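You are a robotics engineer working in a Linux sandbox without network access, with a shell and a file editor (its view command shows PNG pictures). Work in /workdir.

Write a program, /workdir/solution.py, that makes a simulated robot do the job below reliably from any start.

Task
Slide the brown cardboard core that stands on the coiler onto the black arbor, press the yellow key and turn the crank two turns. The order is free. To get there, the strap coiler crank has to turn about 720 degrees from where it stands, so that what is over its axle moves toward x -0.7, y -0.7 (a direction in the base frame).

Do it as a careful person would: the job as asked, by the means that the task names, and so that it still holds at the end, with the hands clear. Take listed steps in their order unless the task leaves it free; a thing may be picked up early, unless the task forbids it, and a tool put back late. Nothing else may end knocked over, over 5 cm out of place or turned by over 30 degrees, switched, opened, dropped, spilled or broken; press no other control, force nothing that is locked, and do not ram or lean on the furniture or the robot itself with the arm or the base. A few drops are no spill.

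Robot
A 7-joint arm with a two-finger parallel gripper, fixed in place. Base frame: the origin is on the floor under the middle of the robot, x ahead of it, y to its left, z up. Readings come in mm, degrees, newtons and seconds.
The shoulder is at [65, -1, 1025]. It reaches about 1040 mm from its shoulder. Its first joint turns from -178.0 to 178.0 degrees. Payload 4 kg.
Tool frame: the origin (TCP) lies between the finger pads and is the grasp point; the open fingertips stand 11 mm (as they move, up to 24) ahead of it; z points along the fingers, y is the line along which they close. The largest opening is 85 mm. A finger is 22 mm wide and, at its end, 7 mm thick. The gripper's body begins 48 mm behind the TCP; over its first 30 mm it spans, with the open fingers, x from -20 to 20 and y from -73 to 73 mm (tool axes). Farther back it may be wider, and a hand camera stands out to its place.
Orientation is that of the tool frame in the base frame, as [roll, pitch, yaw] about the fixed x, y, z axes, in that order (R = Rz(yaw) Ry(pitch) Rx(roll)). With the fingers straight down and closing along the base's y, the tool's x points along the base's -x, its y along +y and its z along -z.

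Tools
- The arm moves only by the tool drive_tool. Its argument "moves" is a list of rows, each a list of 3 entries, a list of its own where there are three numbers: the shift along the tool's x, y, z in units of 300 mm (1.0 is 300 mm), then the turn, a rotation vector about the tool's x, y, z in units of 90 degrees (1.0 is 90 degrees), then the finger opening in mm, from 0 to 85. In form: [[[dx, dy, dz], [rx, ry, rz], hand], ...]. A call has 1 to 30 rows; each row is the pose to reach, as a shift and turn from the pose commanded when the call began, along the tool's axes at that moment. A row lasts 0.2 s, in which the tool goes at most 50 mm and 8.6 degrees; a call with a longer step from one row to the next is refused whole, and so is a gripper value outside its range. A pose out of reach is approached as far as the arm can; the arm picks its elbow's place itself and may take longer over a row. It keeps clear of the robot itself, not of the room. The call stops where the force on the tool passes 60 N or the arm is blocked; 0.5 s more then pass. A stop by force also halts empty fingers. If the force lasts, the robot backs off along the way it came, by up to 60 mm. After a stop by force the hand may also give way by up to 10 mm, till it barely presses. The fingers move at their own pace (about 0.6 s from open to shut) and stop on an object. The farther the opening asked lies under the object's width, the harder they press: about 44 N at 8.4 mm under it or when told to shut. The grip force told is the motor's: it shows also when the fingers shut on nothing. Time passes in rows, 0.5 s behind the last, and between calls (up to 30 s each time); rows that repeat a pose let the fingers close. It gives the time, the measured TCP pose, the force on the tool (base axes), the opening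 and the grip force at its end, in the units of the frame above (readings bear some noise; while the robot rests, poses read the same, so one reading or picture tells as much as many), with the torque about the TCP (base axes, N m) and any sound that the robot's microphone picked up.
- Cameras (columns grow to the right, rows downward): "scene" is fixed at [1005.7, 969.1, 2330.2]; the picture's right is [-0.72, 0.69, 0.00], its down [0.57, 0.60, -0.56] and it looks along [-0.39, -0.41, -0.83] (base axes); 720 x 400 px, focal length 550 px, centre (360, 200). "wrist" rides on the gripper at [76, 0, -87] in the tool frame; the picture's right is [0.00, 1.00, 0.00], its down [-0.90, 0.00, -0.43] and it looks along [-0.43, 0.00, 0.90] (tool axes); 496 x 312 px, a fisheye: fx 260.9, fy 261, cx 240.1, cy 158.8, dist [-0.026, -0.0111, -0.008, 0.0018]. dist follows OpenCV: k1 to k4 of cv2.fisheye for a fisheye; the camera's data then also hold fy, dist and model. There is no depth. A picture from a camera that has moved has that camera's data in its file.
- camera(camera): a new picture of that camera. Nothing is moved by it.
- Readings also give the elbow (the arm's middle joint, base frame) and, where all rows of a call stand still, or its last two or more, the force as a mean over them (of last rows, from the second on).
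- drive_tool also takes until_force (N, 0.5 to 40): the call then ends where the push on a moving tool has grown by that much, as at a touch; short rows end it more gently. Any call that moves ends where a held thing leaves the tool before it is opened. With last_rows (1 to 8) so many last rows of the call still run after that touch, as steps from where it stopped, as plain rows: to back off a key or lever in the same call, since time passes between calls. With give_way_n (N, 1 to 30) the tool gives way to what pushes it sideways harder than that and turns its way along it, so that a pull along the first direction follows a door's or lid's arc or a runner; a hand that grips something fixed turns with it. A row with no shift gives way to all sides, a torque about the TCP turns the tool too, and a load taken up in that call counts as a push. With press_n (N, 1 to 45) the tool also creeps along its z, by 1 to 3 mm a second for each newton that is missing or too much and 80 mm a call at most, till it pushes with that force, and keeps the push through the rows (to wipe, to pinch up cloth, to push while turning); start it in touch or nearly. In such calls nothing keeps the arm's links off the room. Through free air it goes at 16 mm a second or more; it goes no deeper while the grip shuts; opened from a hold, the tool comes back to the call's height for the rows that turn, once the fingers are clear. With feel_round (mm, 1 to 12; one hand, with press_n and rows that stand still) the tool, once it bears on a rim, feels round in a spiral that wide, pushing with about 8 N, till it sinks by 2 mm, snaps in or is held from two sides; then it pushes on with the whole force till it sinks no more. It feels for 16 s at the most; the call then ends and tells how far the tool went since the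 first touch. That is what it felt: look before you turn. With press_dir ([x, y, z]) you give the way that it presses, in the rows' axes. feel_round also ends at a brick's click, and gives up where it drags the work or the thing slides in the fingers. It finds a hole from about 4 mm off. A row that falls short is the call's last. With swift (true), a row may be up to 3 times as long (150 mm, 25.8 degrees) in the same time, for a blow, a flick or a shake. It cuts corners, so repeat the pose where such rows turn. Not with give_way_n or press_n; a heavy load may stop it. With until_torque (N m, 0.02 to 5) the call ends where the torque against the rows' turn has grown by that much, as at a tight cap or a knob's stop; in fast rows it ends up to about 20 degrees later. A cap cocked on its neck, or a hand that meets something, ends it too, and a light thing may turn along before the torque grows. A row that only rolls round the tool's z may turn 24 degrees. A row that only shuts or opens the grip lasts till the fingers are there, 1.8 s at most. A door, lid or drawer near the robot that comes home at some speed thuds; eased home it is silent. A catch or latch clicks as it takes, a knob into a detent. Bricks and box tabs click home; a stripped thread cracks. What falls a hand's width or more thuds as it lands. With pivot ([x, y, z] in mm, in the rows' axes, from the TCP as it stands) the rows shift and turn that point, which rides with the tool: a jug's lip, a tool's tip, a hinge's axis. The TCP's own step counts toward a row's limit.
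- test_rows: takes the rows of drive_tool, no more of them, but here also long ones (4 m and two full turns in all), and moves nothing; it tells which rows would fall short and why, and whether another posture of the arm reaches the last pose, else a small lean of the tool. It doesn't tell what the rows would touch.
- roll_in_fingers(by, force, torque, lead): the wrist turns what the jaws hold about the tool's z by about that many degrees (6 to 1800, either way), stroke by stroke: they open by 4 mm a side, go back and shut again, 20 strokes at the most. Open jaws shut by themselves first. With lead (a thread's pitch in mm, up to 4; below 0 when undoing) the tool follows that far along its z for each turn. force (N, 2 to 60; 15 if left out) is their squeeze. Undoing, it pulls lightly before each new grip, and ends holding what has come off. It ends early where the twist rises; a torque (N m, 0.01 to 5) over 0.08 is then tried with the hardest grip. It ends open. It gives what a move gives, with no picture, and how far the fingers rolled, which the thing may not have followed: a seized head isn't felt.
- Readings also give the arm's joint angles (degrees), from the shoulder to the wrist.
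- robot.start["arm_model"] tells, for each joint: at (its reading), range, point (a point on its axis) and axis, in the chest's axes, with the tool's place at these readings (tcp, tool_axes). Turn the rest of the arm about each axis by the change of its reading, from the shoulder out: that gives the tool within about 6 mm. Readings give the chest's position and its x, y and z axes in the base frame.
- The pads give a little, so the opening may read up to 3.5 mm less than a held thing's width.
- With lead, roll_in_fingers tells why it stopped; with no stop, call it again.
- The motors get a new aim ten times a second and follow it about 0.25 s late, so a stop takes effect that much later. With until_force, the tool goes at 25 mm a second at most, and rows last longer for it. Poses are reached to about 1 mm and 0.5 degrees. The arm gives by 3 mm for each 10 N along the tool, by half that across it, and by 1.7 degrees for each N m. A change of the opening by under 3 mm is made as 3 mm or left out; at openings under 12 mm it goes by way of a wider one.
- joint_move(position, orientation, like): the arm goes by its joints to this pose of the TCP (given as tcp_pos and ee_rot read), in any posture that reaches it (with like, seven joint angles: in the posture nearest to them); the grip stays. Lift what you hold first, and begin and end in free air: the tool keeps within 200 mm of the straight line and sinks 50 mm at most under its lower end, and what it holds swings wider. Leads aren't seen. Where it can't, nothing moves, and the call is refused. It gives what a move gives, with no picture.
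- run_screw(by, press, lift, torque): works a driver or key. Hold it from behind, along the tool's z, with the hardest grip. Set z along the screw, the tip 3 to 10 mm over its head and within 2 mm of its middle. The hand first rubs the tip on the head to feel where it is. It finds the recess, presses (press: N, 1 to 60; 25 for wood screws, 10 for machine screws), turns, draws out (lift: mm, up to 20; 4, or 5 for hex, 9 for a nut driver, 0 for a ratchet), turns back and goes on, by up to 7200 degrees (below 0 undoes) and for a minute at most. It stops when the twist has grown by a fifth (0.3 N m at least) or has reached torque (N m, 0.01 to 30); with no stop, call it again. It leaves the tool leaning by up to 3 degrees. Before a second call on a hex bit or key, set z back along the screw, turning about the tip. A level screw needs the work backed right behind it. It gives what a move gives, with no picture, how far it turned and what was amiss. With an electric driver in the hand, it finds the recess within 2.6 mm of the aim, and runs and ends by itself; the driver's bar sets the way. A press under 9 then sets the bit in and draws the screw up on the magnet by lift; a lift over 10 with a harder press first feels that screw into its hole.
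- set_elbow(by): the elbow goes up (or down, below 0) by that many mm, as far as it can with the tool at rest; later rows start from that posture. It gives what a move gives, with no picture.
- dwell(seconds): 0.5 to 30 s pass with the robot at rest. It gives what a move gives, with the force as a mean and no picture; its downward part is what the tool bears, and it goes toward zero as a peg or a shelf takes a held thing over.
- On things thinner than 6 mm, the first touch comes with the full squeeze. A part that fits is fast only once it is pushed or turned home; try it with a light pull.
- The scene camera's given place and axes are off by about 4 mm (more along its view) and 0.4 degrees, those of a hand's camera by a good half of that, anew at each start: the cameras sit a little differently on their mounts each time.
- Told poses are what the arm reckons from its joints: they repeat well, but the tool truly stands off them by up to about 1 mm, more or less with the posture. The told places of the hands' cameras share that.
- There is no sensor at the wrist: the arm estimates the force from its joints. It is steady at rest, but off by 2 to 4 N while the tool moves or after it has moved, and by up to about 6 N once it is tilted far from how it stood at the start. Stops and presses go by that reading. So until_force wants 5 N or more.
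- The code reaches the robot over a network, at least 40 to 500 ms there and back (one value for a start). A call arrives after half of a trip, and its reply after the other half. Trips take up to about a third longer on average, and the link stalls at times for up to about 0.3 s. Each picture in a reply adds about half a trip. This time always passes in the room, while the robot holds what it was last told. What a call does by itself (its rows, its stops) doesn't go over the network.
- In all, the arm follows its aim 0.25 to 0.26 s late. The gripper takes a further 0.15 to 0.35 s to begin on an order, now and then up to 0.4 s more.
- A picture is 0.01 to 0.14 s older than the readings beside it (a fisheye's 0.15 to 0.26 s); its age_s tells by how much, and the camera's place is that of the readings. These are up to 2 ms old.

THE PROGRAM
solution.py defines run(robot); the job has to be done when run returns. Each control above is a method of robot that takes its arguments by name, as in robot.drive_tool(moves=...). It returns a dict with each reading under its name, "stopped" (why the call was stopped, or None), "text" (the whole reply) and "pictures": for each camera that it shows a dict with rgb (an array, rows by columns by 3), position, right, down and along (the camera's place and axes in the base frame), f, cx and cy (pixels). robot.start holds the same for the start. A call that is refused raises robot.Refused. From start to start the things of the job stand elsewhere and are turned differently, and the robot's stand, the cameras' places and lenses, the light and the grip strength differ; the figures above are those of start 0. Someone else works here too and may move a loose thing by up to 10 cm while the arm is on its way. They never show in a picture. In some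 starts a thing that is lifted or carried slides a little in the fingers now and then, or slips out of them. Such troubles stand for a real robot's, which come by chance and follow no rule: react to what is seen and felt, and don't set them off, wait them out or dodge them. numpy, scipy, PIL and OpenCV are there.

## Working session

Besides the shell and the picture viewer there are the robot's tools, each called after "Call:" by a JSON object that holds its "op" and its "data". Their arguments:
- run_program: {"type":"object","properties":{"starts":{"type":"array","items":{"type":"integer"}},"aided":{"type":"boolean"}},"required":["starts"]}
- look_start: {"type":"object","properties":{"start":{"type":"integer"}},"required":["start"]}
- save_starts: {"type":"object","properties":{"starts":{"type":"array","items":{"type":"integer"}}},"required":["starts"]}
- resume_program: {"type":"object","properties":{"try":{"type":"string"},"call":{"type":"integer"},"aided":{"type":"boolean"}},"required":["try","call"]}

Start 0 reads:
t: 0.0
tcp_pos: [159.4, 340.7, 1166.3]
ee_rot: [-180.0, 0.0, 180.0]
force: [0.0, 0.0, 0.0]
moment: [0.0, 0.0, 0.0]
gripper_width: 85.3
grip_force: 0.1
joint angles: [73.9, 5.7, 0.5, 78.4, -0.1, 95.9, 106.5]
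elbow: [76.8, 39.1, 1443.0]
chest position: [0.1, -0.0, 1024.7]
chest axes: [[1.0, -0.0002, 0.0], [0.0002, 1.0, 0.0], [0.0, 0.0, 1.0]]
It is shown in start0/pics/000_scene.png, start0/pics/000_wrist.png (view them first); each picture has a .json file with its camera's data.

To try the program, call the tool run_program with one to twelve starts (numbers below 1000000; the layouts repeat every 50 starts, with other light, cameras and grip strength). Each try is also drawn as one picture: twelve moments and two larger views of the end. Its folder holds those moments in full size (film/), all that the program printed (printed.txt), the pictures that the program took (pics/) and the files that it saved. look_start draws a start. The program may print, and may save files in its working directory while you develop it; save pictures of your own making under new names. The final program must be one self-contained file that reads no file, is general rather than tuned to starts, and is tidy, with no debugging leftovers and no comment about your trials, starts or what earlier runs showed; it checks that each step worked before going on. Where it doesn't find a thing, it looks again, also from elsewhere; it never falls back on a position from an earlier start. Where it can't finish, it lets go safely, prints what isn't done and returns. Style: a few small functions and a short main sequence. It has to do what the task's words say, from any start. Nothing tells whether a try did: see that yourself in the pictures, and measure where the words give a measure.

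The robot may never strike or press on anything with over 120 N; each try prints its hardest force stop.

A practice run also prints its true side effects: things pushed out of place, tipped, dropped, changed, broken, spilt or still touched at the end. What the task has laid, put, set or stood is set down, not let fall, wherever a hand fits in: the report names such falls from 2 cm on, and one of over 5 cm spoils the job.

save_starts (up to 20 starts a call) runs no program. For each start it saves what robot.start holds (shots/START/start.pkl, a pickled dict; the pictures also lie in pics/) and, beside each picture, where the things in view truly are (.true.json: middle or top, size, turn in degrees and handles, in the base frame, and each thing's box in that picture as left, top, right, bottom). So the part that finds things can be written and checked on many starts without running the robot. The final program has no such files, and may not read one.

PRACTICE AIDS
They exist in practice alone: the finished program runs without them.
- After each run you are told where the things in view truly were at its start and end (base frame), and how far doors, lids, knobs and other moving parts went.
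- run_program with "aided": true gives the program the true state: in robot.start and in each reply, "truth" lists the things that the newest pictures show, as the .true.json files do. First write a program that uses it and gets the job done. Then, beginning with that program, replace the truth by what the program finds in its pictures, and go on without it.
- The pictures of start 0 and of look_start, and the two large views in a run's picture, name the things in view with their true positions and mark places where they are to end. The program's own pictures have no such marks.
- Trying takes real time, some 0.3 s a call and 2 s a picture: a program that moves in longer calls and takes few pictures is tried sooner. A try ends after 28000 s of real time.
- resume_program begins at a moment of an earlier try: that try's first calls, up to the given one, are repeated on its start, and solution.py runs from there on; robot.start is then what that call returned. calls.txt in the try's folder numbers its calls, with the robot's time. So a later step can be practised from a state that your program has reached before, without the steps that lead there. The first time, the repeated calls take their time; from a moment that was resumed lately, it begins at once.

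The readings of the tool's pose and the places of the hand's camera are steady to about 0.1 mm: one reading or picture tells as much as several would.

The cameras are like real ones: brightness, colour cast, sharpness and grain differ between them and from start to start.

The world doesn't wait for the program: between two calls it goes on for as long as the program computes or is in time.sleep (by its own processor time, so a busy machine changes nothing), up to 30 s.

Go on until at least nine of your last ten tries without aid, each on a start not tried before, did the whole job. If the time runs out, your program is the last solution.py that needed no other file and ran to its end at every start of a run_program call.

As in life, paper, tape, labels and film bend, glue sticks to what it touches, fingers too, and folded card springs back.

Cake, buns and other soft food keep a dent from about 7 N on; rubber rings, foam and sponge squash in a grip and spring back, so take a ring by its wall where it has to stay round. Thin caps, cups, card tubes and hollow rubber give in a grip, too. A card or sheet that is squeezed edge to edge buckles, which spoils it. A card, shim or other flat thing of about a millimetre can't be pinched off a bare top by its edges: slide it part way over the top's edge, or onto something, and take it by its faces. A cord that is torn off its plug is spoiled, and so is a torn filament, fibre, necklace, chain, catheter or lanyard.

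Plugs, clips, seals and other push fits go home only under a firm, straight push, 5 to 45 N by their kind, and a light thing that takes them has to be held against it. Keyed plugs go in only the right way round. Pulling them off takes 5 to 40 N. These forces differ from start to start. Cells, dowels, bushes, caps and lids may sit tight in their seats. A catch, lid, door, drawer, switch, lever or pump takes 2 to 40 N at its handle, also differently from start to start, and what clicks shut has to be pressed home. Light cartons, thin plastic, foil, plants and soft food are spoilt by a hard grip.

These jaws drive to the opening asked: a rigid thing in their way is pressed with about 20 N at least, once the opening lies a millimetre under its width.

```bash
cd /workdir; ls -laR . | head -50; cat start0/pics/*.json; nproc; python3 -V
```

```text
.:
total 16
drwxr-xr-x  4 agent agent 4096 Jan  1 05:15 .
drwxr-xr-x 22 root  root  4096 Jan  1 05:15 ..
drwxr-xr-x  2 agent agent 4096 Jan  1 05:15 pics
drwxr-xr-x  3 agent agent 4096 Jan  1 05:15 start0

./pics:
total 8
drwxr-xr-x 2 agent agent 4096 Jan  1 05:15 .
drwxr-xr-x 4 agent agent 4096 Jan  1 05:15 ..

./start0:
total 12
drwxr-xr-x 3 agent agent 4096 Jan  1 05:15 .
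drwxr-xr-x 4 agent agent 4096 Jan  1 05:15 ..
drwxr-xr-x 2 agent agent 4096 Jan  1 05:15 pics

./start0/pics:
total 540
drwxr-xr-x 2 agent agent   4096 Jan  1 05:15 .
drwxr-xr-x 3 agent agent   4096 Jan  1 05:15 ..
-rw-r--r-- 1 agent agent    197 Jan  1  1970 000_scene.json
-rw-r--r-- 1 agent agent 358592 Jan  1  1970 000_scene.png
-rw-r--r-- 1 agent agent    268 Jan  1  1970 000_wrist.json
-rw-r--r-- 1 agent agent 175598 Jan  1  1970 000_wrist.png
{"position": [1005.7, 969.1, 2330.2], "right": [-0.7213, 0.6926, 0.0], "down": [0.5727, 0.5965, -0.5624], "along": [-0.3895, -0.4056, -0.8269], "f": 549.5, "cx": 360.0, "cy": 200.0, "age_s": 0.022}{"position": [83.2, 340.4, 1252.0], "right": [0.0005, 1.0, 0.0015], "down": [0.9024, -0.0012, 0.4309], "along": [0.4309, 0.0011, -0.9024], "f": 260.9, "cx": 240.1, "cy": 158.8, "fy": 261.0, "dist": [-0.026, -0.0111, -0.008, 0.0018], "model": "fisheye", "age_s": 0.195}2
Python 3.13.15
```

View /workdir/start0/pics/000_scene.png

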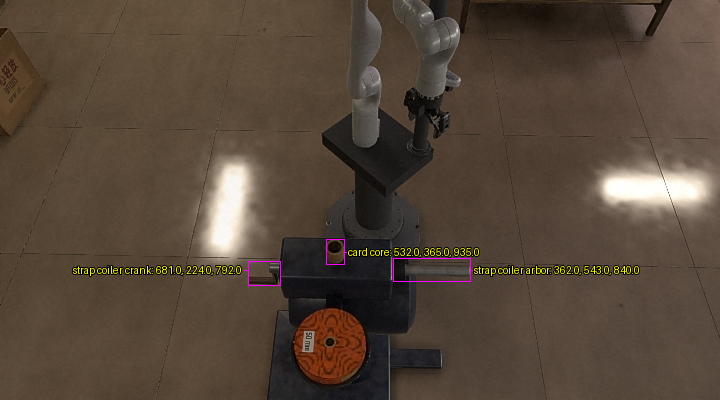

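View /workdir/start0/pics/000_wrist.png

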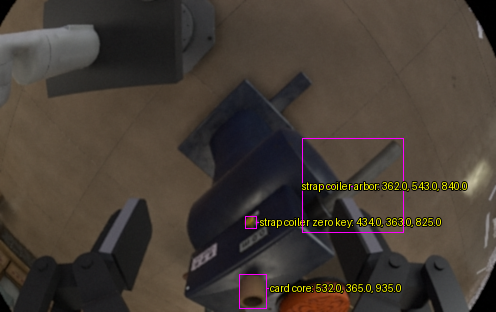

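Call:
{"op": "save_starts", "data": {"starts": [0,1,2,3,4,5,6,7,8,9,10,11,12,13,14,15,16,17,18,19]}}

```text
shots/0: start.pkl, pics/000_scene.true.json, pics/000_wrist.true.json
shots/1: start.pkl, pics/000_scene.true.json, pics/000_wrist.true.json
shots/2: start.pkl, pics/000_scene.true.json, pics/000_wrist.true.json
shots/3: start.pkl, pics/000_scene.true.json, pics/000_wrist.true.json
shots/4: start.pkl, pics/000_scene.true.json, pics/000_wrist.true.json
shots/5: start.pkl, pics/000_scene.true.json, pics/000_wrist.true.json
shots/6: start.pkl, pics/000_scene.true.json, pics/000_wrist.true.json
shots/7: start.pkl, pics/000_scene.true.json, pics/000_wrist.true.json
shots/8: start.pkl, pics/000_scene.true.json, pics/000_wrist.true.json
shots/9: start.pkl, pics/000_scene.true.json, pics/000_wrist.true.json
shots/10: start.pkl, pics/000_scene.true.json, pics/000_wrist.true.json
shots/11: start.pkl, pics/000_scene.true.json, pics/000_wrist.true.json
shots/12: start.pkl, pics/000_scene.true.json, pics/000_wrist.true.json
shots/13: start.pkl, pics/000_scene.true.json, pics/000_wrist.true.json
shots/14: start.pkl, pics/000_scene.true.json, pics/000_wrist.true.json
shots/15: start.pkl, pics/000_scene.true.json, pics/000_wrist.true.json
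shots/16: start.pkl, pics/000_scene.true.json, pics/000_wrist.true.json
shots/17: start.pkl, pics/000_scene.true.json, pics/000_wrist.true.json
shots/18: start.pkl, pics/000_scene.true.json, pics/000_wrist.true.json
shots/19: start.pkl, pics/000_scene.true.json, pics/000_wrist.true.json
```

Call:
{"op": "look_start", "data": {"start": 1}}

```text
t: 0.0
tcp_pos: [399.9, 227.1, 1116.6]
ee_rot: [179.9, 0.1, -180.0]
force: [0.0, 0.0, 0.0]
moment: [0.0, 0.0, 0.0]
gripper_width: 85.2
grip_force: 0.0
joint angles: [22.5, 13.7, -14.9, 78.3, 3.5, 88.4, 142.9]
elbow: [152.9, 31.9, 1434.1]
chest position: [0.1, -0.1, 1024.8]
chest axes: [[1.0, -0.0002, 0.0], [0.0002, 1.0, 0.0], [0.0, 0.0, 1.0]]
pictures: runs/002_start1/pics/000_scene.png, runs/002_start1/pics/000_wrist.png
```

```bash
cd /workdir; cat shots/0/pics/*.true.json; echo; python3 -c "
import pickle
s=pickle.load(open('shots/0/start.pkl','rb'))
for k,v in s.items():
    if k=='pictures':
        for c,p in v.items(): print(c,{a:(b if a!='rgb' else b.shape) for a,b in p.items()})
    else: print(k,':',v)
"
```

```text
{"time_s": 0.0, "things": [{"name": "card core", "centre": [532.0, 365.0, 935.0], "size": [52.0, 52.0, 50.0], "yaw": 12.0, "tilt": 0, "foot_top_z": [910.0, 960.0], "box": [326, 239, 344, 264]}, {"name": "coiler arbor end", "top": [318.0, 587.0, 857.0], "size": [34.0, 94.0], "yaw": -135.0}, {"name": "strap coiler zero key", "centre": [434.0, 363.0, 825.0], "handles": [[429.0, 358.0, 825.0]], "moves": "slides", "axis": [0.71, 0.71, 0.0], "now": -0.0, "shut_open": [0.0, 5.0]}, {"name": "strap coiler crank", "centre": [681.0, 224.0, 792.0], "handles": [[709.0, 196.0, 745.0]], "moves": "turns", "axis": [0.71, -0.71, 0.0], "pivot": [652.0, 253.0, 840.0], "now": 0.0, "shut_open": [0.0, 360.0], "box": [248, 261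, 280, 285]}, {"name": "strap coiler arbor", "centre": [362.0, 543.0, 840.0], "moves": "turns", "axis": [0.71, -0.71, 0.0], "pivot": [325.0, 580.0, 840.0], "now": 0.0, "shut_open": [0.0, 360.0], "box": [393, 258, 470, 281]}]}{"time_s": 0.0, "things": [{"name": "card core", "centre": [532.0, 365.0, 935.0], "size": [52.0, 52.0, 50.0], "yaw": 12.0, "tilt": 0, "foot_top_z": [910.0, 960.0], "box": [239, 274, 266, 308]}, {"name": "coiler arbor end", "top": [318.0, 587.0, 857.0], "size": [34.0, 94.0], "yaw": -135.0}, {"name": "strap coiler zero key", "centre": [434.0, 363.0, 825.0], "handles": [[429.0, 358.0, 825.0]], "moves": "slides", "axis": [0.71, 0.71, 0.0], "now": -0.0, "shut_open": [0.0, 5.0], "box": [245, 216, 256, 228]}, {"name": "strap coiler crank", "centre": [681.0, 224.0, 792.0], "handles": [[709.0, 196.0, 745.0]], "moves": "turns", "axis": [0.71, -0.71, 0.0], "pivot": [652.0, 253.0, 840.0], "now": 0.0, "shut_open": [0.0, 360.0]}, {"name": "strap coiler arbor", "centre": [362.0, 543.0, 840.0], "moves": "turns", "axis": [0.71, -0.71, 0.0], "pivot": [325.0, 580.0, 840.0], "now": 0.0, "shut_open": [0.0, 360.0], "box": [302, 138, 403, 232]}]}
stopped : None
text : t: 0.0
tcp_pos: [159.4, 340.7, 1166.3]
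ee_rot: [-180.0, 0.0, 180.0]
force: [0.0, 0.0, 0.0]
moment: [0.0, 0.0, 0.0]
gripper_width: 85.3
grip_force: 0.1
joint angles: [73.9, 5.7, 0.5, 78.4, -0.1, 95.9, 106.5]
elbow: [76.8, 39.1, 1443.0]
chest position: [0.1, -0.0, 1024.7]
chest axes: [[1.0, -0.0002, 0.0], [0.0002, 1.0, 0.0], [0.0, 0.0, 1.0]]
t : 0.0
tcp_pos : [159.4, 340.7, 1166.3]
ee_rot : [-180.0, 0.0, 180.0]
force : [0.0, 0.0, 0.0]
moment : [0.0, 0.0, 0.0]
gripper_width : 85.3
grip_force : 0.1
joint angles : [73.9, 5.7, 0.5, 78.4, -0.1, 95.9, 106.5]
elbow : [76.8, 39.1, 1443.0]
chest position : [0.1, -0.0, 1024.7]
chest axes : [[1.0, -0.0002, 0.0], [0.0002, 1.0, 0.0], [0.0, 0.0, 1.0]]
scene {'position': array([1005.7,  969.1, 2330.2]), 'right': array([-0.7213,  0.6926,  0.    ]), 'down': array([ 0.5727,  0.5965, -0.5624]), 'along': array([-0.3895, -0.4056, -0.8269]), 'f': 549.5, 'cx': 360.0, 'cy': 200.0, 'age_s': 0.022, 'rgb': (400, 720, 3)}
wrist {'position': array([  83.2,  340.4, 1252. ]), 'right': array([5.0e-04, 1.0e+00, 1.5e-03]), 'down': array([ 0.9024, -0.0012,  0.4309]), 'along': array([ 0.4309,  0.0011, -0.9024]), 'f': 260.9, 'cx': 240.1, 'cy': 158.8, 'fy': 261.0, 'dist': array([-0.026 , -0.0111, -0.008 ,  0.0018]), 'model': 'fisheye', 'age_s': 0.195, 'rgb': (312, 496, 3)}
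arm_model : {'at': [73.95, 5.72, 0.49, 78.38, -0.07, 95.86, 106.54], 'range': [[-175.0, 175.0], [-126.0, 126.0], [-175.0, 175.0], [2.0, 145.0], [-175.0, 175.0], [-117.0, 117.0], [-175.0, 175.0]], 'point': [[60.0, 0.0, -128.4], [65.2, -1.5, 0.0], [77.1, 16.9, 209.3], [76.8, 38.9, 418.7], [129.7, 239.4, 440.1], [159.5, 340.5, 451.0], [159.3, 340.7, 283.5]], 'axis': [[0.0, 0.0, 1.0], [-0.961, 0.2765, 0.0], [-0.0276, -0.0958, -0.995], [-0.9586, 0.2846, -0.0008], [-0.283, -0.9536, -0.1028], [-0.9587, 0.2845, 0.0004], [0.0001, -0.0008, 1.0]], 'slides': [False, False, False, False, False, False, False], 'tcp': [159.3, 340.8, 141.5], 'tool_axes': [[-1.0, -0.0002, 0.0001], [-0.0002, 1.0, 0.0008], [-0.0001, 0.0008, -1.0]]}
```

Call:
{"op": "save_starts", "data": {"starts": [20,21,22,23,24,25,26,27,28,29,30,31,32,33,34,35,36,37,38,39]}}

```text
shots/20: start.pkl, pics/000_scene.true.json, pics/000_wrist.true.json
shots/21: start.pkl, pics/000_scene.true.json, pics/000_wrist.true.json
shots/22: start.pkl, pics/000_scene.true.json, pics/000_wrist.true.json
shots/23: start.pkl, pics/000_scene.true.json, pics/000_wrist.true.json
shots/24: start.pkl, pics/000_scene.true.json, pics/000_wrist.true.json
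shots/25: start.pkl, pics/000_scene.true.json, pics/000_wrist.true.json
shots/26: start.pkl, pics/000_scene.true.json, pics/000_wrist.true.json
shots/27: start.pkl, pics/000_scene.true.json, pics/000_wrist.true.json
shots/28: start.pkl, pics/000_scene.true.json, pics/000_wrist.true.json
shots/29: start.pkl, pics/000_scene.true.json, pics/000_wrist.true.json
shots/30: start.pkl, pics/000_scene.true.json, pics/000_wrist.true.json
shots/31: start.pkl, pics/000_scene.true.json, pics/000_wrist.true.json
shots/32: start.pkl, pics/000_scene.true.json, pics/000_wrist.true.json
shots/33: start.pkl, pics/000_scene.true.json, pics/000_wrist.true.json
shots/34: start.pkl, pics/000_scene.true.json, pics/000_wrist.true.json
shots/35: start.pkl, pics/000_scene.true.json, pics/000_wrist.true.json
shots/36: start.pkl, pics/000_scene.true.json, pics/000_wrist.true.json
shots/37: start.pkl, pics/000_scene.true.json, pics/000_wrist.true.json
shots/38: start.pkl, pics/000_scene.true.json, pics/000_wrist.true.json
shots/39: start.pkl, pics/000_scene.true.json, pics/000_wrist.true.json
```

View /workdir/runs/002_start1/pics/000_scene.png

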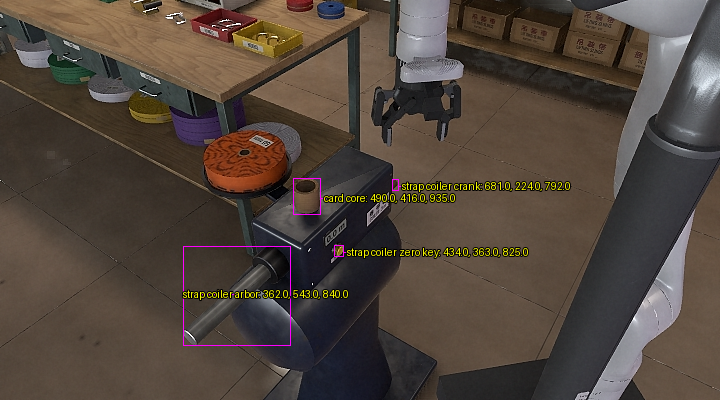

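View /workdir/runs/002_start1/pics/000_wrist.png

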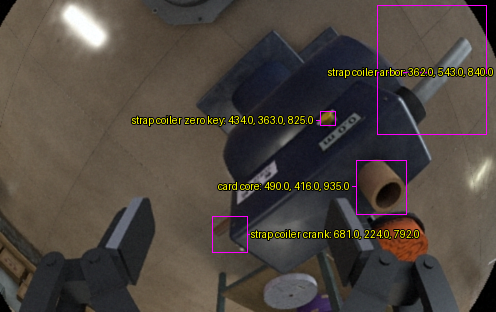

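```bash
cd /workdir; cat > tbl.py <<'E'
import json,pickle,glob,numpy as np
for i in range(50):
    try: s=pickle.load(open(f'shots/{i}/start.pkl','rb'))
    except: continue
    T={}
    for c in('scene','wrist'):
        for t in json.load(open(f'shots/{i}/pics/000_{c}.true.json'))['things']: T[t['name']]=t
    g=lambda n,k:T.get(n,{}).get(k)
    print(i,'tcp',s['tcp_pos'],s['ee_rot'][2],'core',g('card core','centre'),g('card core','size'),'end',g('coiler arbor end','top'),g('coiler arbor end','size'),g('coiler arbor end','yaw'),'key',g('strap coiler zero key','handles'),'crank',g('strap coiler crank','handles'),g('strap coiler crank','pivot'),g('strap coiler crank','axis'),'cam',s['scene']['position'],s['scene']['f'],[n for n in T if n not in('card core','coiler arbor end','strap coiler zero key','strap coiler crank','strap coiler arbor')])
E
python3 tbl.py
```

```text
Traceback (most recent call last):
  File "/workdir/tbl.py", line 9, in <module>
    print(i,'tcp',s['tcp_pos'],s['ee_rot'][2],'core',g('card core','centre'),g('card core','size'),'end',g('coiler arbor end','top'),g('coiler arbor end','size'),g('coiler arbor end','yaw'),'key',g('strap coiler zero key','handles'),'crank',g('strap coiler crank','handles'),g('strap coiler crank','pivot'),g('strap coiler crank','axis'),'cam',s['scene']['position'],s['scene']['f'],[n for n in T if n not in('card core','coiler arbor end','strap coiler zero key','strap coiler crank','strap coiler arbor')])
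                                                                                                                                                                                                                                                                                                                                                        ~^^^^^^^^^
KeyError: 'scene'
```

```bash
cd /workdir; sed -i "s/s\['scene'\]/s['pictures']['scene']/g" tbl.py; python3 tbl.py
```

```text
0 tcp [159.4, 340.7, 1166.3] 180.0 core [532.0, 365.0, 935.0] [52.0, 52.0, 50.0] end [318.0, 587.0, 857.0] [34.0, 94.0] -135.0 key [[429.0, 358.0, 825.0]] crank [[709.0, 196.0, 745.0]] [652.0, 253.0, 840.0] [0.71, -0.71, 0.0] cam [1005.7  969.1 2330.2] 549.5 []
1 tcp [399.9, 227.1, 1116.6] -180.0 core [490.0, 416.0, 935.0] [52.0, 52.0, 50.0] end [318.0, 587.0, 857.0] [34.0, 94.0] -135.0 key [[429.0, 358.0, 825.0]] crank [[709.0, 196.0, 745.0]] [652.0, 253.0, 840.0] [0.71, -0.71, 0.0] cam [-309.1  441.9 1600.6] 513.0 []
2 tcp [374.4, 38.1, 1161.6] 180.0 core [419.0, 475.0, 935.0] [52.0, 52.0, 50.0] end [283.0, 622.0, 857.0] [34.0, 94.0] -135.0 key [[394.0, 394.0, 825.0]] crank [[673.0, 232.0, 745.0]] [617.0, 288.0, 840.0] [0.71, -0.71, 0.0] cam [-473.8  441.  1438.2] 549.5 []
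3 tcp [349.5, 138.9, 1160.0] -180.0 core [424.0, 532.0, 935.0] [52.0, 52.0, 50.0] end [318.0, 658.0, 857.0] [34.0, 94.0] -135.0 key [[429.0, 429.0, 825.0]] crank [[709.0, 267.0, 745.0]] [652.0, 324.0, 840.0] [0.71, -0.71, 0.0] cam [-343.   381.1 1593.9] 549.5 []
4 tcp [302.8, 223.4, 1238.2] -180.0 core [573.0, 368.0, 935.0] [52.0, 52.0, 50.0] end [248.0, 658.0, 857.0] [34.0, 94.0] -135.0 key [[359.0, 429.0, 825.0]] crank [[638.0, 267.0, 745.0]] [581.0, 324.0, 840.0] [0.71, -0.71, 0.0] cam [-265.7  515.7 1689. ] 436.3 []
5 tcp [405.9, 130.3, 1116.1] 180.0 core [418.0, 590.0, 935.0] [52.0, 52.0, 50.0] end [318.0, 728.0, 857.0] [34.0, 94.0] -135.0 key [[429.0, 500.0, 825.0]] crank [[709.0, 338.0, 745.0]] [652.0, 394.0, 840.0] [0.71, -0.71, 0.0] cam [-347.2  365.6 1575.3] 549.5 []
6 tcp [459.4, 20.5, 1115.8] 179.9 core [491.0, 501.0, 935.0] [52.0, 52.0, 50.0] end [354.0, 622.0, 857.0] [34.0, 94.0] -135.0 key [[465.0, 394.0, 825.0]] crank [[744.0, 232.0, 745.0]] [687.0, 288.0, 840.0] [0.71, -0.71, 0.0] cam [-345.9  359.6 1535.4] 549.5 []
7 tcp [182.2, 329.3, 1176.2] 179.9 core [577.0, 349.0, 935.0] [52.0, 52.0, 50.0] end [354.0, 622.0, 857.0] [34.0, 94.0] -135.0 key [[465.0, 394.0, 825.0]] crank [[744.0, 232.0, 745.0]] [687.0, 288.0, 840.0] [0.71, -0.71, 0.0] cam [-343.4  483.3 1526.5] 515.7 []
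8 tcp [182.4, 328.6, 1115.9] -180.0 core [547.0, 370.0, 935.0] [52.0, 52.0, 50.0] end [318.0, 658.0, 857.0] [34.0, 94.0] -135.0 key [[429.0, 429.0, 825.0]] crank [[709.0, 267.0, 745.0]] [652.0, 324.0, 840.0] [0.71, -0.71, 0.0] cam [ 866.2  930.3 1957.7] 549.5 []
9 tcp [174.1, 401.2, 1115.9] -179.9 core [408.0, 511.0, 935.0] [52.0, 52.0, 50.0] end [318.0, 658.0, 857.0] [34.0, 94.0] -135.0 key [[429.0, 429.0, 825.0]] crank [[709.0, 267.0, 745.0]] [652.0, 324.0, 840.0] [0.71, -0.71, 0.0] cam [ 834.1  113.5 1700.7] 433.5 []
10 tcp [345.0, 149.9, 1198.4] 180.0 core [537.0, 511.0, 935.0] [52.0, 52.0, 50.0] end [318.0, 728.0, 857.0] [34.0, 94.0] -135.0 key [[429.0, 500.0, 825.0]] crank [[709.0, 338.0, 745.0]] [652.0, 395.0, 840.0] [0.71, -0.71, 0.0] cam [-355.2  703.5 1479.6] 485.6 []
11 tcp [212.7, 310.5, 1154.3] -179.9 core [649.0, 387.0, 935.0] [52.0, 52.0, 50.0] end [354.0, 622.0, 857.0] [34.0, 94.0] -135.0 key [[465.0, 394.0, 825.0]] crank [[744.0, 232.0, 745.0]] [687.0, 288.0, 840.0] [0.71, -0.71, 0.0] cam [ 891.8  -92.1 1588. ] 450.7 []
12 tcp [254.9, 276.5, 1164.8] 179.9 core [391.0, 479.0, 935.0] [52.0, 52.0, 50.0] end [283.0, 622.0, 857.0] [34.0, 94.0] -135.0 key [[394.0, 394.0, 825.0]] crank [[673.0, 232.0, 745.0]] [617.0, 288.0, 840.0] [0.71, -0.71, 0.0] cam [ 299.9 -477.1 1429.6] 483.3 []
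13 tcp [310.0, 213.3, 1236.6] 179.9 core [499.0, 367.0, 935.0] [52.0, 52.0, 50.0] end [283.0, 622.0, 857.0] [34.0, 94.0] -135.0 key [[394.0, 394.0, 825.0]] crank [[673.0, 232.0, 745.0]] [617.0, 288.0, 840.0] [0.71, -0.71, 0.0] cam [-423.2  341.7 1543.2] 549.5 []
14 tcp [385.1, -251.4, 1163.4] 180.0 core [765.0, -32.0, 935.0] [52.0, 52.0, 50.0] end [740.0, 190.0, 857.0] [34.0, 94.0] 180.0 key [[657.0, -50.0, 825.0]] crank [[740.0, -362.0, 745.0]] [740.0, -282.0, 840.0] [0.0, -1.0, 0.0] cam [ 265.2  474.7 1673.4] 500.5 []
15 tcp [97.7, 363.6, 1115.7] 179.7 core [459.0, 486.0, 935.0] [52.0, 52.0, 50.0] end [248.0, 658.0, 857.0] [34.0, 94.0] -135.0 key [[359.0, 429.0, 825.0]] crank [[638.0, 267.0, 745.0]] [581.0, 324.0, 840.0] [0.71, -0.71, 0.0] cam [-175.6  665.9 1692. ] 457.6 []
16 tcp [62.3, 370.9, 1138.4] 179.9 core [559.0, 433.0, 935.0] [52.0, 52.0, 50.0] end [318.0, 728.0, 857.0] [34.0, 94.0] -135.0 key [[429.0, 500.0, 825.0]] crank [[709.0, 338.0, 745.0]] [652.0, 394.0, 840.0] [0.71, -0.71, 0.0] cam [-218.9  714.5 1639.8] 449.2 []
17 tcp [120.8, 356.2, 1151.3] -180.0 core [482.0, 484.0, 935.0] [52.0, 52.0, 50.0] end [318.0, 658.0, 857.0] [34.0, 94.0] -135.0 key [[429.0, 429.0, 825.0]] crank [[709.0, 267.0, 745.0]] [652.0, 324.0, 840.0] [0.71, -0.71, 0.0] cam [-598.5  923.8 1595.5] 549.5 []
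18 tcp [454.9, 67.4, 1115.9] -180.0 core [538.0, 500.0, 935.0] [52.0, 52.0, 50.0] end [389.0, 658.0, 857.0] [34.0, 94.0] -135.0 key [[500.0, 429.0, 825.0]] crank [[779.0, 267.0, 745.0]] [723.0, 324.0, 840.0] [0.71, -0.71, 0.0] cam [-305.8  570.  1506. ] 536.5 []
19 tcp [336.6, 168.4, 1209.3] -180.0 core [426.0, 420.0, 935.0] [52.0, 52.0, 50.0] end [318.0, 587.0, 857.0] [34.0, 94.0] -135.0 key [[429.0, 358.0, 825.0]] crank [[709.0, 196.0, 745.0]] [652.0, 253.0, 840.0] [0.71, -0.71, 0.0] cam [-126.8  584.  1710.4] 535.2 []
20 tcp [418.6, -123.8, 1143.7] -180.0 core [740.0, -78.0, 935.0] [52.0, 52.0, 50.0] end [740.0, 190.0, 857.0] [34.0, 94.0] 180.0 key [[657.0, -50.0, 825.0]] crank [[740.0, -362.0, 745.0]] [740.0, -282.0, 840.0] [0.0, -1.0, 0.0] cam [ 172.4  509.2 1608.5] 507.5 []
21 tcp [375.6, 21.3, 1165.7] 179.9 core [617.0, 374.0, 935.0] [52.0, 52.0, 50.0] end [354.0, 693.0, 857.0] [34.0, 94.0] -135.0 key [[465.0, 464.0, 825.0]] crank [[744.0, 302.0, 745.0]] [687.0, 359.0, 840.0] [0.71, -0.71, 0.0] cam [-1009.9   721.7  1851. ] 549.5 []
22 tcp [240.0, 289.9, 1152.1] -180.0 core [573.0, 468.0, 935.0] [52.0, 52.0, 50.0] end [318.0, 728.0, 857.0] [34.0, 94.0] -135.0 key [[429.0, 500.0, 825.0]] crank [[709.0, 338.0, 745.0]] [652.0, 394.0, 840.0] [0.71, -0.71, 0.0] cam [-319.   615.6 1573.6] 492.8 []
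23 tcp [349.9, 138.3, 1196.6] -180.0 core [493.0, 456.0, 935.0] [52.0, 52.0, 50.0] end [283.0, 693.0, 857.0] [34.0, 94.0] -135.0 key [[394.0, 465.0, 825.0]] crank [[673.0, 303.0, 745.0]] [617.0, 359.0, 840.0] [0.71, -0.71, 0.0] cam [-276.4  619.8 1641.3] 484.8 []
24 tcp [301.0, 226.2, 1232.2] -180.0 core [542.0, 455.0, 935.0] [52.0, 52.0, 50.0] end [318.0, 658.0, 857.0] [34.0, 94.0] -135.0 key [[429.0, 429.0, 825.0]] crank [[709.0, 267.0, 745.0]] [652.0, 324.0, 840.0] [0.71, -0.71, 0.0] cam [-343.1  562.7 1542. ] 505.6 []
25 tcp [255.5, 275.8, 1116.1] 180.0 core [665.0, 416.0, 935.0] [52.0, 52.0, 50.0] end [354.0, 693.0, 857.0] [34.0, 94.0] -135.0 key [[465.0, 464.0, 825.0]] crank [[744.0, 302.0, 745.0]] [687.0, 359.0, 840.0] [0.71, -0.71, 0.0] cam [-118.8  699.7 1675.1] 411.9 []
26 tcp [289.5, 240.4, 1245.4] 179.9 core [442.0, 496.0, 935.0] [52.0, 52.0, 50.0] end [318.0, 658.0, 857.0] [34.0, 94.0] -135.0 key [[429.0, 429.0, 825.0]] crank [[709.0, 267.0, 745.0]] [652.0, 324.0, 840.0] [0.71, -0.71, 0.0] cam [-217.4  538.1 1687.1] 549.5 []
27 tcp [423.6, 70.1, 1159.0] 180.0 core [564.0, 462.0, 935.0] [52.0, 52.0, 50.0] end [354.0, 622.0, 857.0] [34.0, 94.0] -135.0 key [[465.0, 394.0, 825.0]] crank [[744.0, 232.0, 745.0]] [687.0, 288.0, 840.0] [0.71, -0.71, 0.0] cam [-300.8  516.7 1542.8] 505.3 []
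28 tcp [220.3, 305.3, 1142.0] 180.0 core [603.0, 462.0, 935.0] [52.0, 52.0, 50.0] end [354.0, 693.0, 857.0] [34.0, 94.0] -135.0 key [[465.0, 464.0, 825.0]] crank [[744.0, 302.0, 745.0]] [687.0, 359.0, 840.0] [0.71, -0.71, 0.0] cam [-255.2  748.1 2010.8] 549.5 []
29 tcp [349.9, 270.4, 1199.4] 179.9 core [461.0, 484.0, 935.0] [52.0, 52.0, 50.0] end [247.0, 658.0, 857.0] [34.0, 94.0] -135.0 key [[359.0, 429.0, 825.0]] crank [[638.0, 267.0, 745.0]] [581.0, 324.0, 840.0] [0.71, -0.71, 0.0] cam [-648.   612.7 1772.3] 549.5 []
30 tcp [215.0, 309.0, 1171.9] 180.0 core [634.0, 382.0, 935.0] [52.0, 52.0, 50.0] end [354.0, 693.0, 857.0] [34.0, 94.0] -135.0 key [[465.0, 464.0, 825.0]] crank [[744.0, 302.0, 745.0]] [687.0, 359.0, 840.0] [0.71, -0.71, 0.0] cam [-221.2  550.  1661.8] 460.8 []
31 tcp [-1.5, 376.4, 1115.4] 179.9 core [467.0, 557.0, 935.0] [52.0, 52.0, 50.0] end [318.0, 658.0, 857.0] [34.0, 94.0] -135.0 key [[429.0, 429.0, 825.0]] crank [[709.0, 267.0, 745.0]] [652.0, 324.0, 840.0] [0.71, -0.71, 0.0] cam [ 897.1 1025.5 1882.9] 549.5 []
32 tcp [396.3, 233.6, 1154.2] 179.9 core [583.0, 465.0, 935.0] [52.0, 52.0, 50.0] end [318.0, 658.0, 857.0] [34.0, 94.0] -135.0 key [[429.0, 429.0, 825.0]] crank [[709.0, 267.0, 745.0]] [652.0, 324.0, 840.0] [0.71, -0.71, 0.0] cam [-318.   494.7 1572.5] 489.1 []
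33 tcp [180.6, 329.8, 1143.0] 180.0 core [569.0, 428.0, 935.0] [52.0, 52.0, 50.0] end [318.0, 658.0, 857.0] [34.0, 94.0] -135.0 key [[429.0, 429.0, 825.0]] crank [[709.0, 267.0, 745.0]] [652.0, 324.0, 840.0] [0.71, -0.71, 0.0] cam [-312.1  773.2 1445.6] 447.8 []
34 tcp [359.7, 228.9, 1142.6] 179.9 core [645.0, 386.0, 935.0] [52.0, 52.0, 50.0] end [318.0, 658.0, 857.0] [34.0, 94.0] -135.0 key [[429.0, 429.0, 825.0]] crank [[709.0, 267.0, 745.0]] [652.0, 324.0, 840.0] [0.71, -0.71, 0.0] cam [-292.8  670.2 1534. ] 435.8 []
35 tcp [402.0, 240.1, 1180.7] -180.0 core [606.0, 469.0, 935.0] [52.0, 52.0, 50.0] end [354.0, 693.0, 857.0] [34.0, 94.0] -135.0 key [[465.0, 464.0, 825.0]] crank [[744.0, 302.0, 745.0]] [687.0, 359.0, 840.0] [0.71, -0.71, 0.0] cam [-348.9  652.1 1451.4] 492.3 []
36 tcp [338.3, 164.5, 1209.4] -180.0 core [726.0, -74.0, 935.0] [52.0, 52.0, 50.0] end [690.0, 290.0, 857.0] [34.0, 94.0] 180.0 key [[607.0, 50.0, 825.0]] crank [[690.0, -262.0, 745.0]] [690.0, -182.0, 840.0] [0.0, -1.0, 0.0] cam [ -45.7 -492.7 1422.5] 470.0 []
37 tcp [348.9, 263.5, 1157.9] 180.0 core [524.0, 470.0, 935.0] [52.0, 52.0, 50.0] end [354.0, 622.0, 857.0] [34.0, 94.0] -135.0 key [[465.0, 394.0, 825.0]] crank [[744.0, 232.0, 745.0]] [687.0, 288.0, 840.0] [0.71, -0.71, 0.0] cam [ -55.1  627.  1720. ] 499.6 []
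38 tcp [217.0, 307.2, 1164.3] -180.0 core [557.0, 355.0, 935.0] [52.0, 52.0, 50.0] end [283.0, 693.0, 857.0] [34.0, 94.0] -135.0 key [[394.0, 465.0, 825.0]] crank [[673.0, 303.0, 745.0]] [617.0, 359.0, 840.0] [0.71, -0.71, 0.0] cam [-184.6  678.6 1697. ] 419.8 []
39 tcp [359.5, 111.7, 1225.4] 179.9 core [532.0, 355.0, 935.0] [52.0, 52.0, 50.0] end [318.0, 587.0, 857.0] [34.0, 94.0] -135.0 key [[429.0, 358.0, 825.0]] crank [[709.0, 196.0, 745.0]] [652.0, 253.0, 840.0] [0.71, -0.71, 0.0] cam [-300.3  390.6 1632.1] 494.2 []
```

Call:
{"op": "save_starts", "data": {"starts": [40,41,42,43,44,45,46,47,48,49]}}

```text
shots/40: start.pkl, pics/000_scene.true.json, pics/000_wrist.true.json
shots/41: start.pkl, pics/000_scene.true.json, pics/000_wrist.true.json
shots/42: start.pkl, pics/000_scene.true.json, pics/000_wrist.true.json
shots/43: start.pkl, pics/000_scene.true.json, pics/000_wrist.true.json
shots/44: start.pkl, pics/000_scene.true.json, pics/000_wrist.true.json
shots/45: start.pkl, pics/000_scene.true.json, pics/000_wrist.true.json
shots/46: start.pkl, pics/000_scene.true.json, pics/000_wrist.true.json
shots/47: start.pkl, pics/000_scene.true.json, pics/000_wrist.true.json
shots/48: start.pkl, pics/000_scene.true.json, pics/000_wrist.true.json
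shots/49: start.pkl, pics/000_scene.true.json, pics/000_wrist.true.json
```

```bash
cd /workdir; python3 tbl.py | tail -10; cat > mont.py <<'E'
import pickle,numpy as np,sys,cv2
from PIL import Image
def mont(ids,cam,out,cols):
    ims=[]
    for i in ids:
        im=pickle.load(open(f'shots/{i}/start.pkl','rb'))['pictures'][cam]['rgb'].copy()
        cv2.putText(im,str(i),(5,20),0,0.7,(255,255,0),2); ims.append(im)
    while len(ims)%cols: ims.append(ims[0]*0)
    Image.fromarray(np.vstack([np.hstack(ims[k:k+cols]) for k in range(0,len(ims),cols)])).save(out)
mont([2,4,8,9,11,12,14,21,36],'scene','pics/m_scene.png',3)
mont([2,4,8,9,11,12,14,21,36,20,31,15],'wrist','pics/m_wrist.png',4)
E
python3 mont.py
```

```text
40 tcp [360.4, 110.5, 1196.7] 179.8 core [453.0, 544.0, 935.0] [52.0, 52.0, 50.0] end [318.0, 658.0, 857.0] [34.0, 94.0] -135.0 key [[429.0, 429.0, 825.0]] crank [[709.0, 267.0, 745.0]] [652.0, 324.0, 840.0] [0.71, -0.71, 0.0] cam [-308.4  412.5 1609.1] 549.5 []
41 tcp [40.1, 374.1, 1116.1] -180.0 core [521.0, 474.0, 935.0] [52.0, 52.0, 50.0] end [318.0, 658.0, 857.0] [34.0, 94.0] -135.0 key [[429.0, 429.0, 825.0]] crank [[709.0, 267.0, 745.0]] [652.0, 324.0, 840.0] [0.71, -0.71, 0.0] cam [-374.4  741.5 1943.2] 549.5 []
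42 tcp [355.4, 124.9, 1162.3] 179.9 core [437.0, 519.0, 935.0] [52.0, 52.0, 50.0] end [318.0, 658.0, 857.0] [34.0, 94.0] -135.0 key [[429.0, 429.0, 825.0]] crank [[709.0, 267.0, 745.0]] [652.0, 324.0, 840.0] [0.71, -0.71, 0.0] cam [-189.3  333.6 1734. ] 549.5 []
43 tcp [274.5, 257.3, 1116.4] -179.9 core [593.0, 329.0, 935.0] [52.0, 52.0, 50.0] end [318.0, 658.0, 857.0] [34.0, 94.0] -135.0 key [[429.0, 429.0, 825.0]] crank [[709.0, 267.0, 745.0]] [652.0, 324.0, 840.0] [0.71, -0.71, 0.0] cam [-294.6  595.4 1597.9] 466.6 []
44 tcp [431.3, 159.8, 1167.9] 180.0 core [621.0, 390.0, 935.0] [52.0, 52.0, 50.0] end [354.0, 693.0, 857.0] [34.0, 94.0] -135.0 key [[465.0, 464.0, 825.0]] crank [[744.0, 302.0, 745.0]] [687.0, 359.0, 840.0] [0.71, -0.71, 0.0] cam [-641.3  710.9 1663.5] 549.5 []
45 tcp [115.1, 358.2, 1116.0] -179.9 core [504.0, 534.0, 935.0] [52.0, 52.0, 50.0] end [283.0, 693.0, 857.0] [34.0, 94.0] -135.0 key [[394.0, 464.0, 825.0]] crank [[673.0, 302.0, 745.0]] [617.0, 359.0, 840.0] [0.71, -0.71, 0.0] cam [-203.8  776.5 1598.5] 435.5 []
46 tcp [15.6, 375.4, 1179.3] 180.0 core [466.0, 496.0, 935.0] [52.0, 52.0, 50.0] end [283.0, 622.0, 857.0] [34.0, 94.0] -135.0 key [[394.0, 394.0, 825.0]] crank [[673.0, 232.0, 745.0]] [617.0, 288.0, 840.0] [0.71, -0.71, 0.0] cam [-237.7  536.  1666.4] 512.9 []
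47 tcp [364.3, -92.5, 1177.5] 180.0 core [733.0, 15.0, 935.0] [52.0, 52.0, 50.0] end [690.0, 190.0, 857.0] [34.0, 94.0] 180.0 key [[607.0, -50.0, 825.0]] crank None None None cam [ 305.   565.4 1622.3] 508.2 []
48 tcp [58.2, 371.1, 1155.5] -180.0 core [583.0, 409.0, 935.0] [52.0, 52.0, 50.0] end [318.0, 658.0, 857.0] [34.0, 94.0] -135.0 key [[429.0, 429.0, 825.0]] crank [[709.0, 267.0, 745.0]] [652.0, 324.0, 840.0] [0.71, -0.71, 0.0] cam [ 361.7 -693.4 1660.1] 549.5 []
49 tcp [459.2, 23.4, 1116.5] 179.9 core [520.0, 511.0, 935.0] [52.0, 52.0, 50.0] end [354.0, 622.0, 857.0] [34.0, 94.0] -135.0 key [[465.0, 394.0, 825.0]] crank [[744.0, 232.0, 745.0]] [687.0, 288.0, 840.0] [0.71, -0.71, 0.0] cam [-304.6  486.8 1544.1] 526.5 []
```

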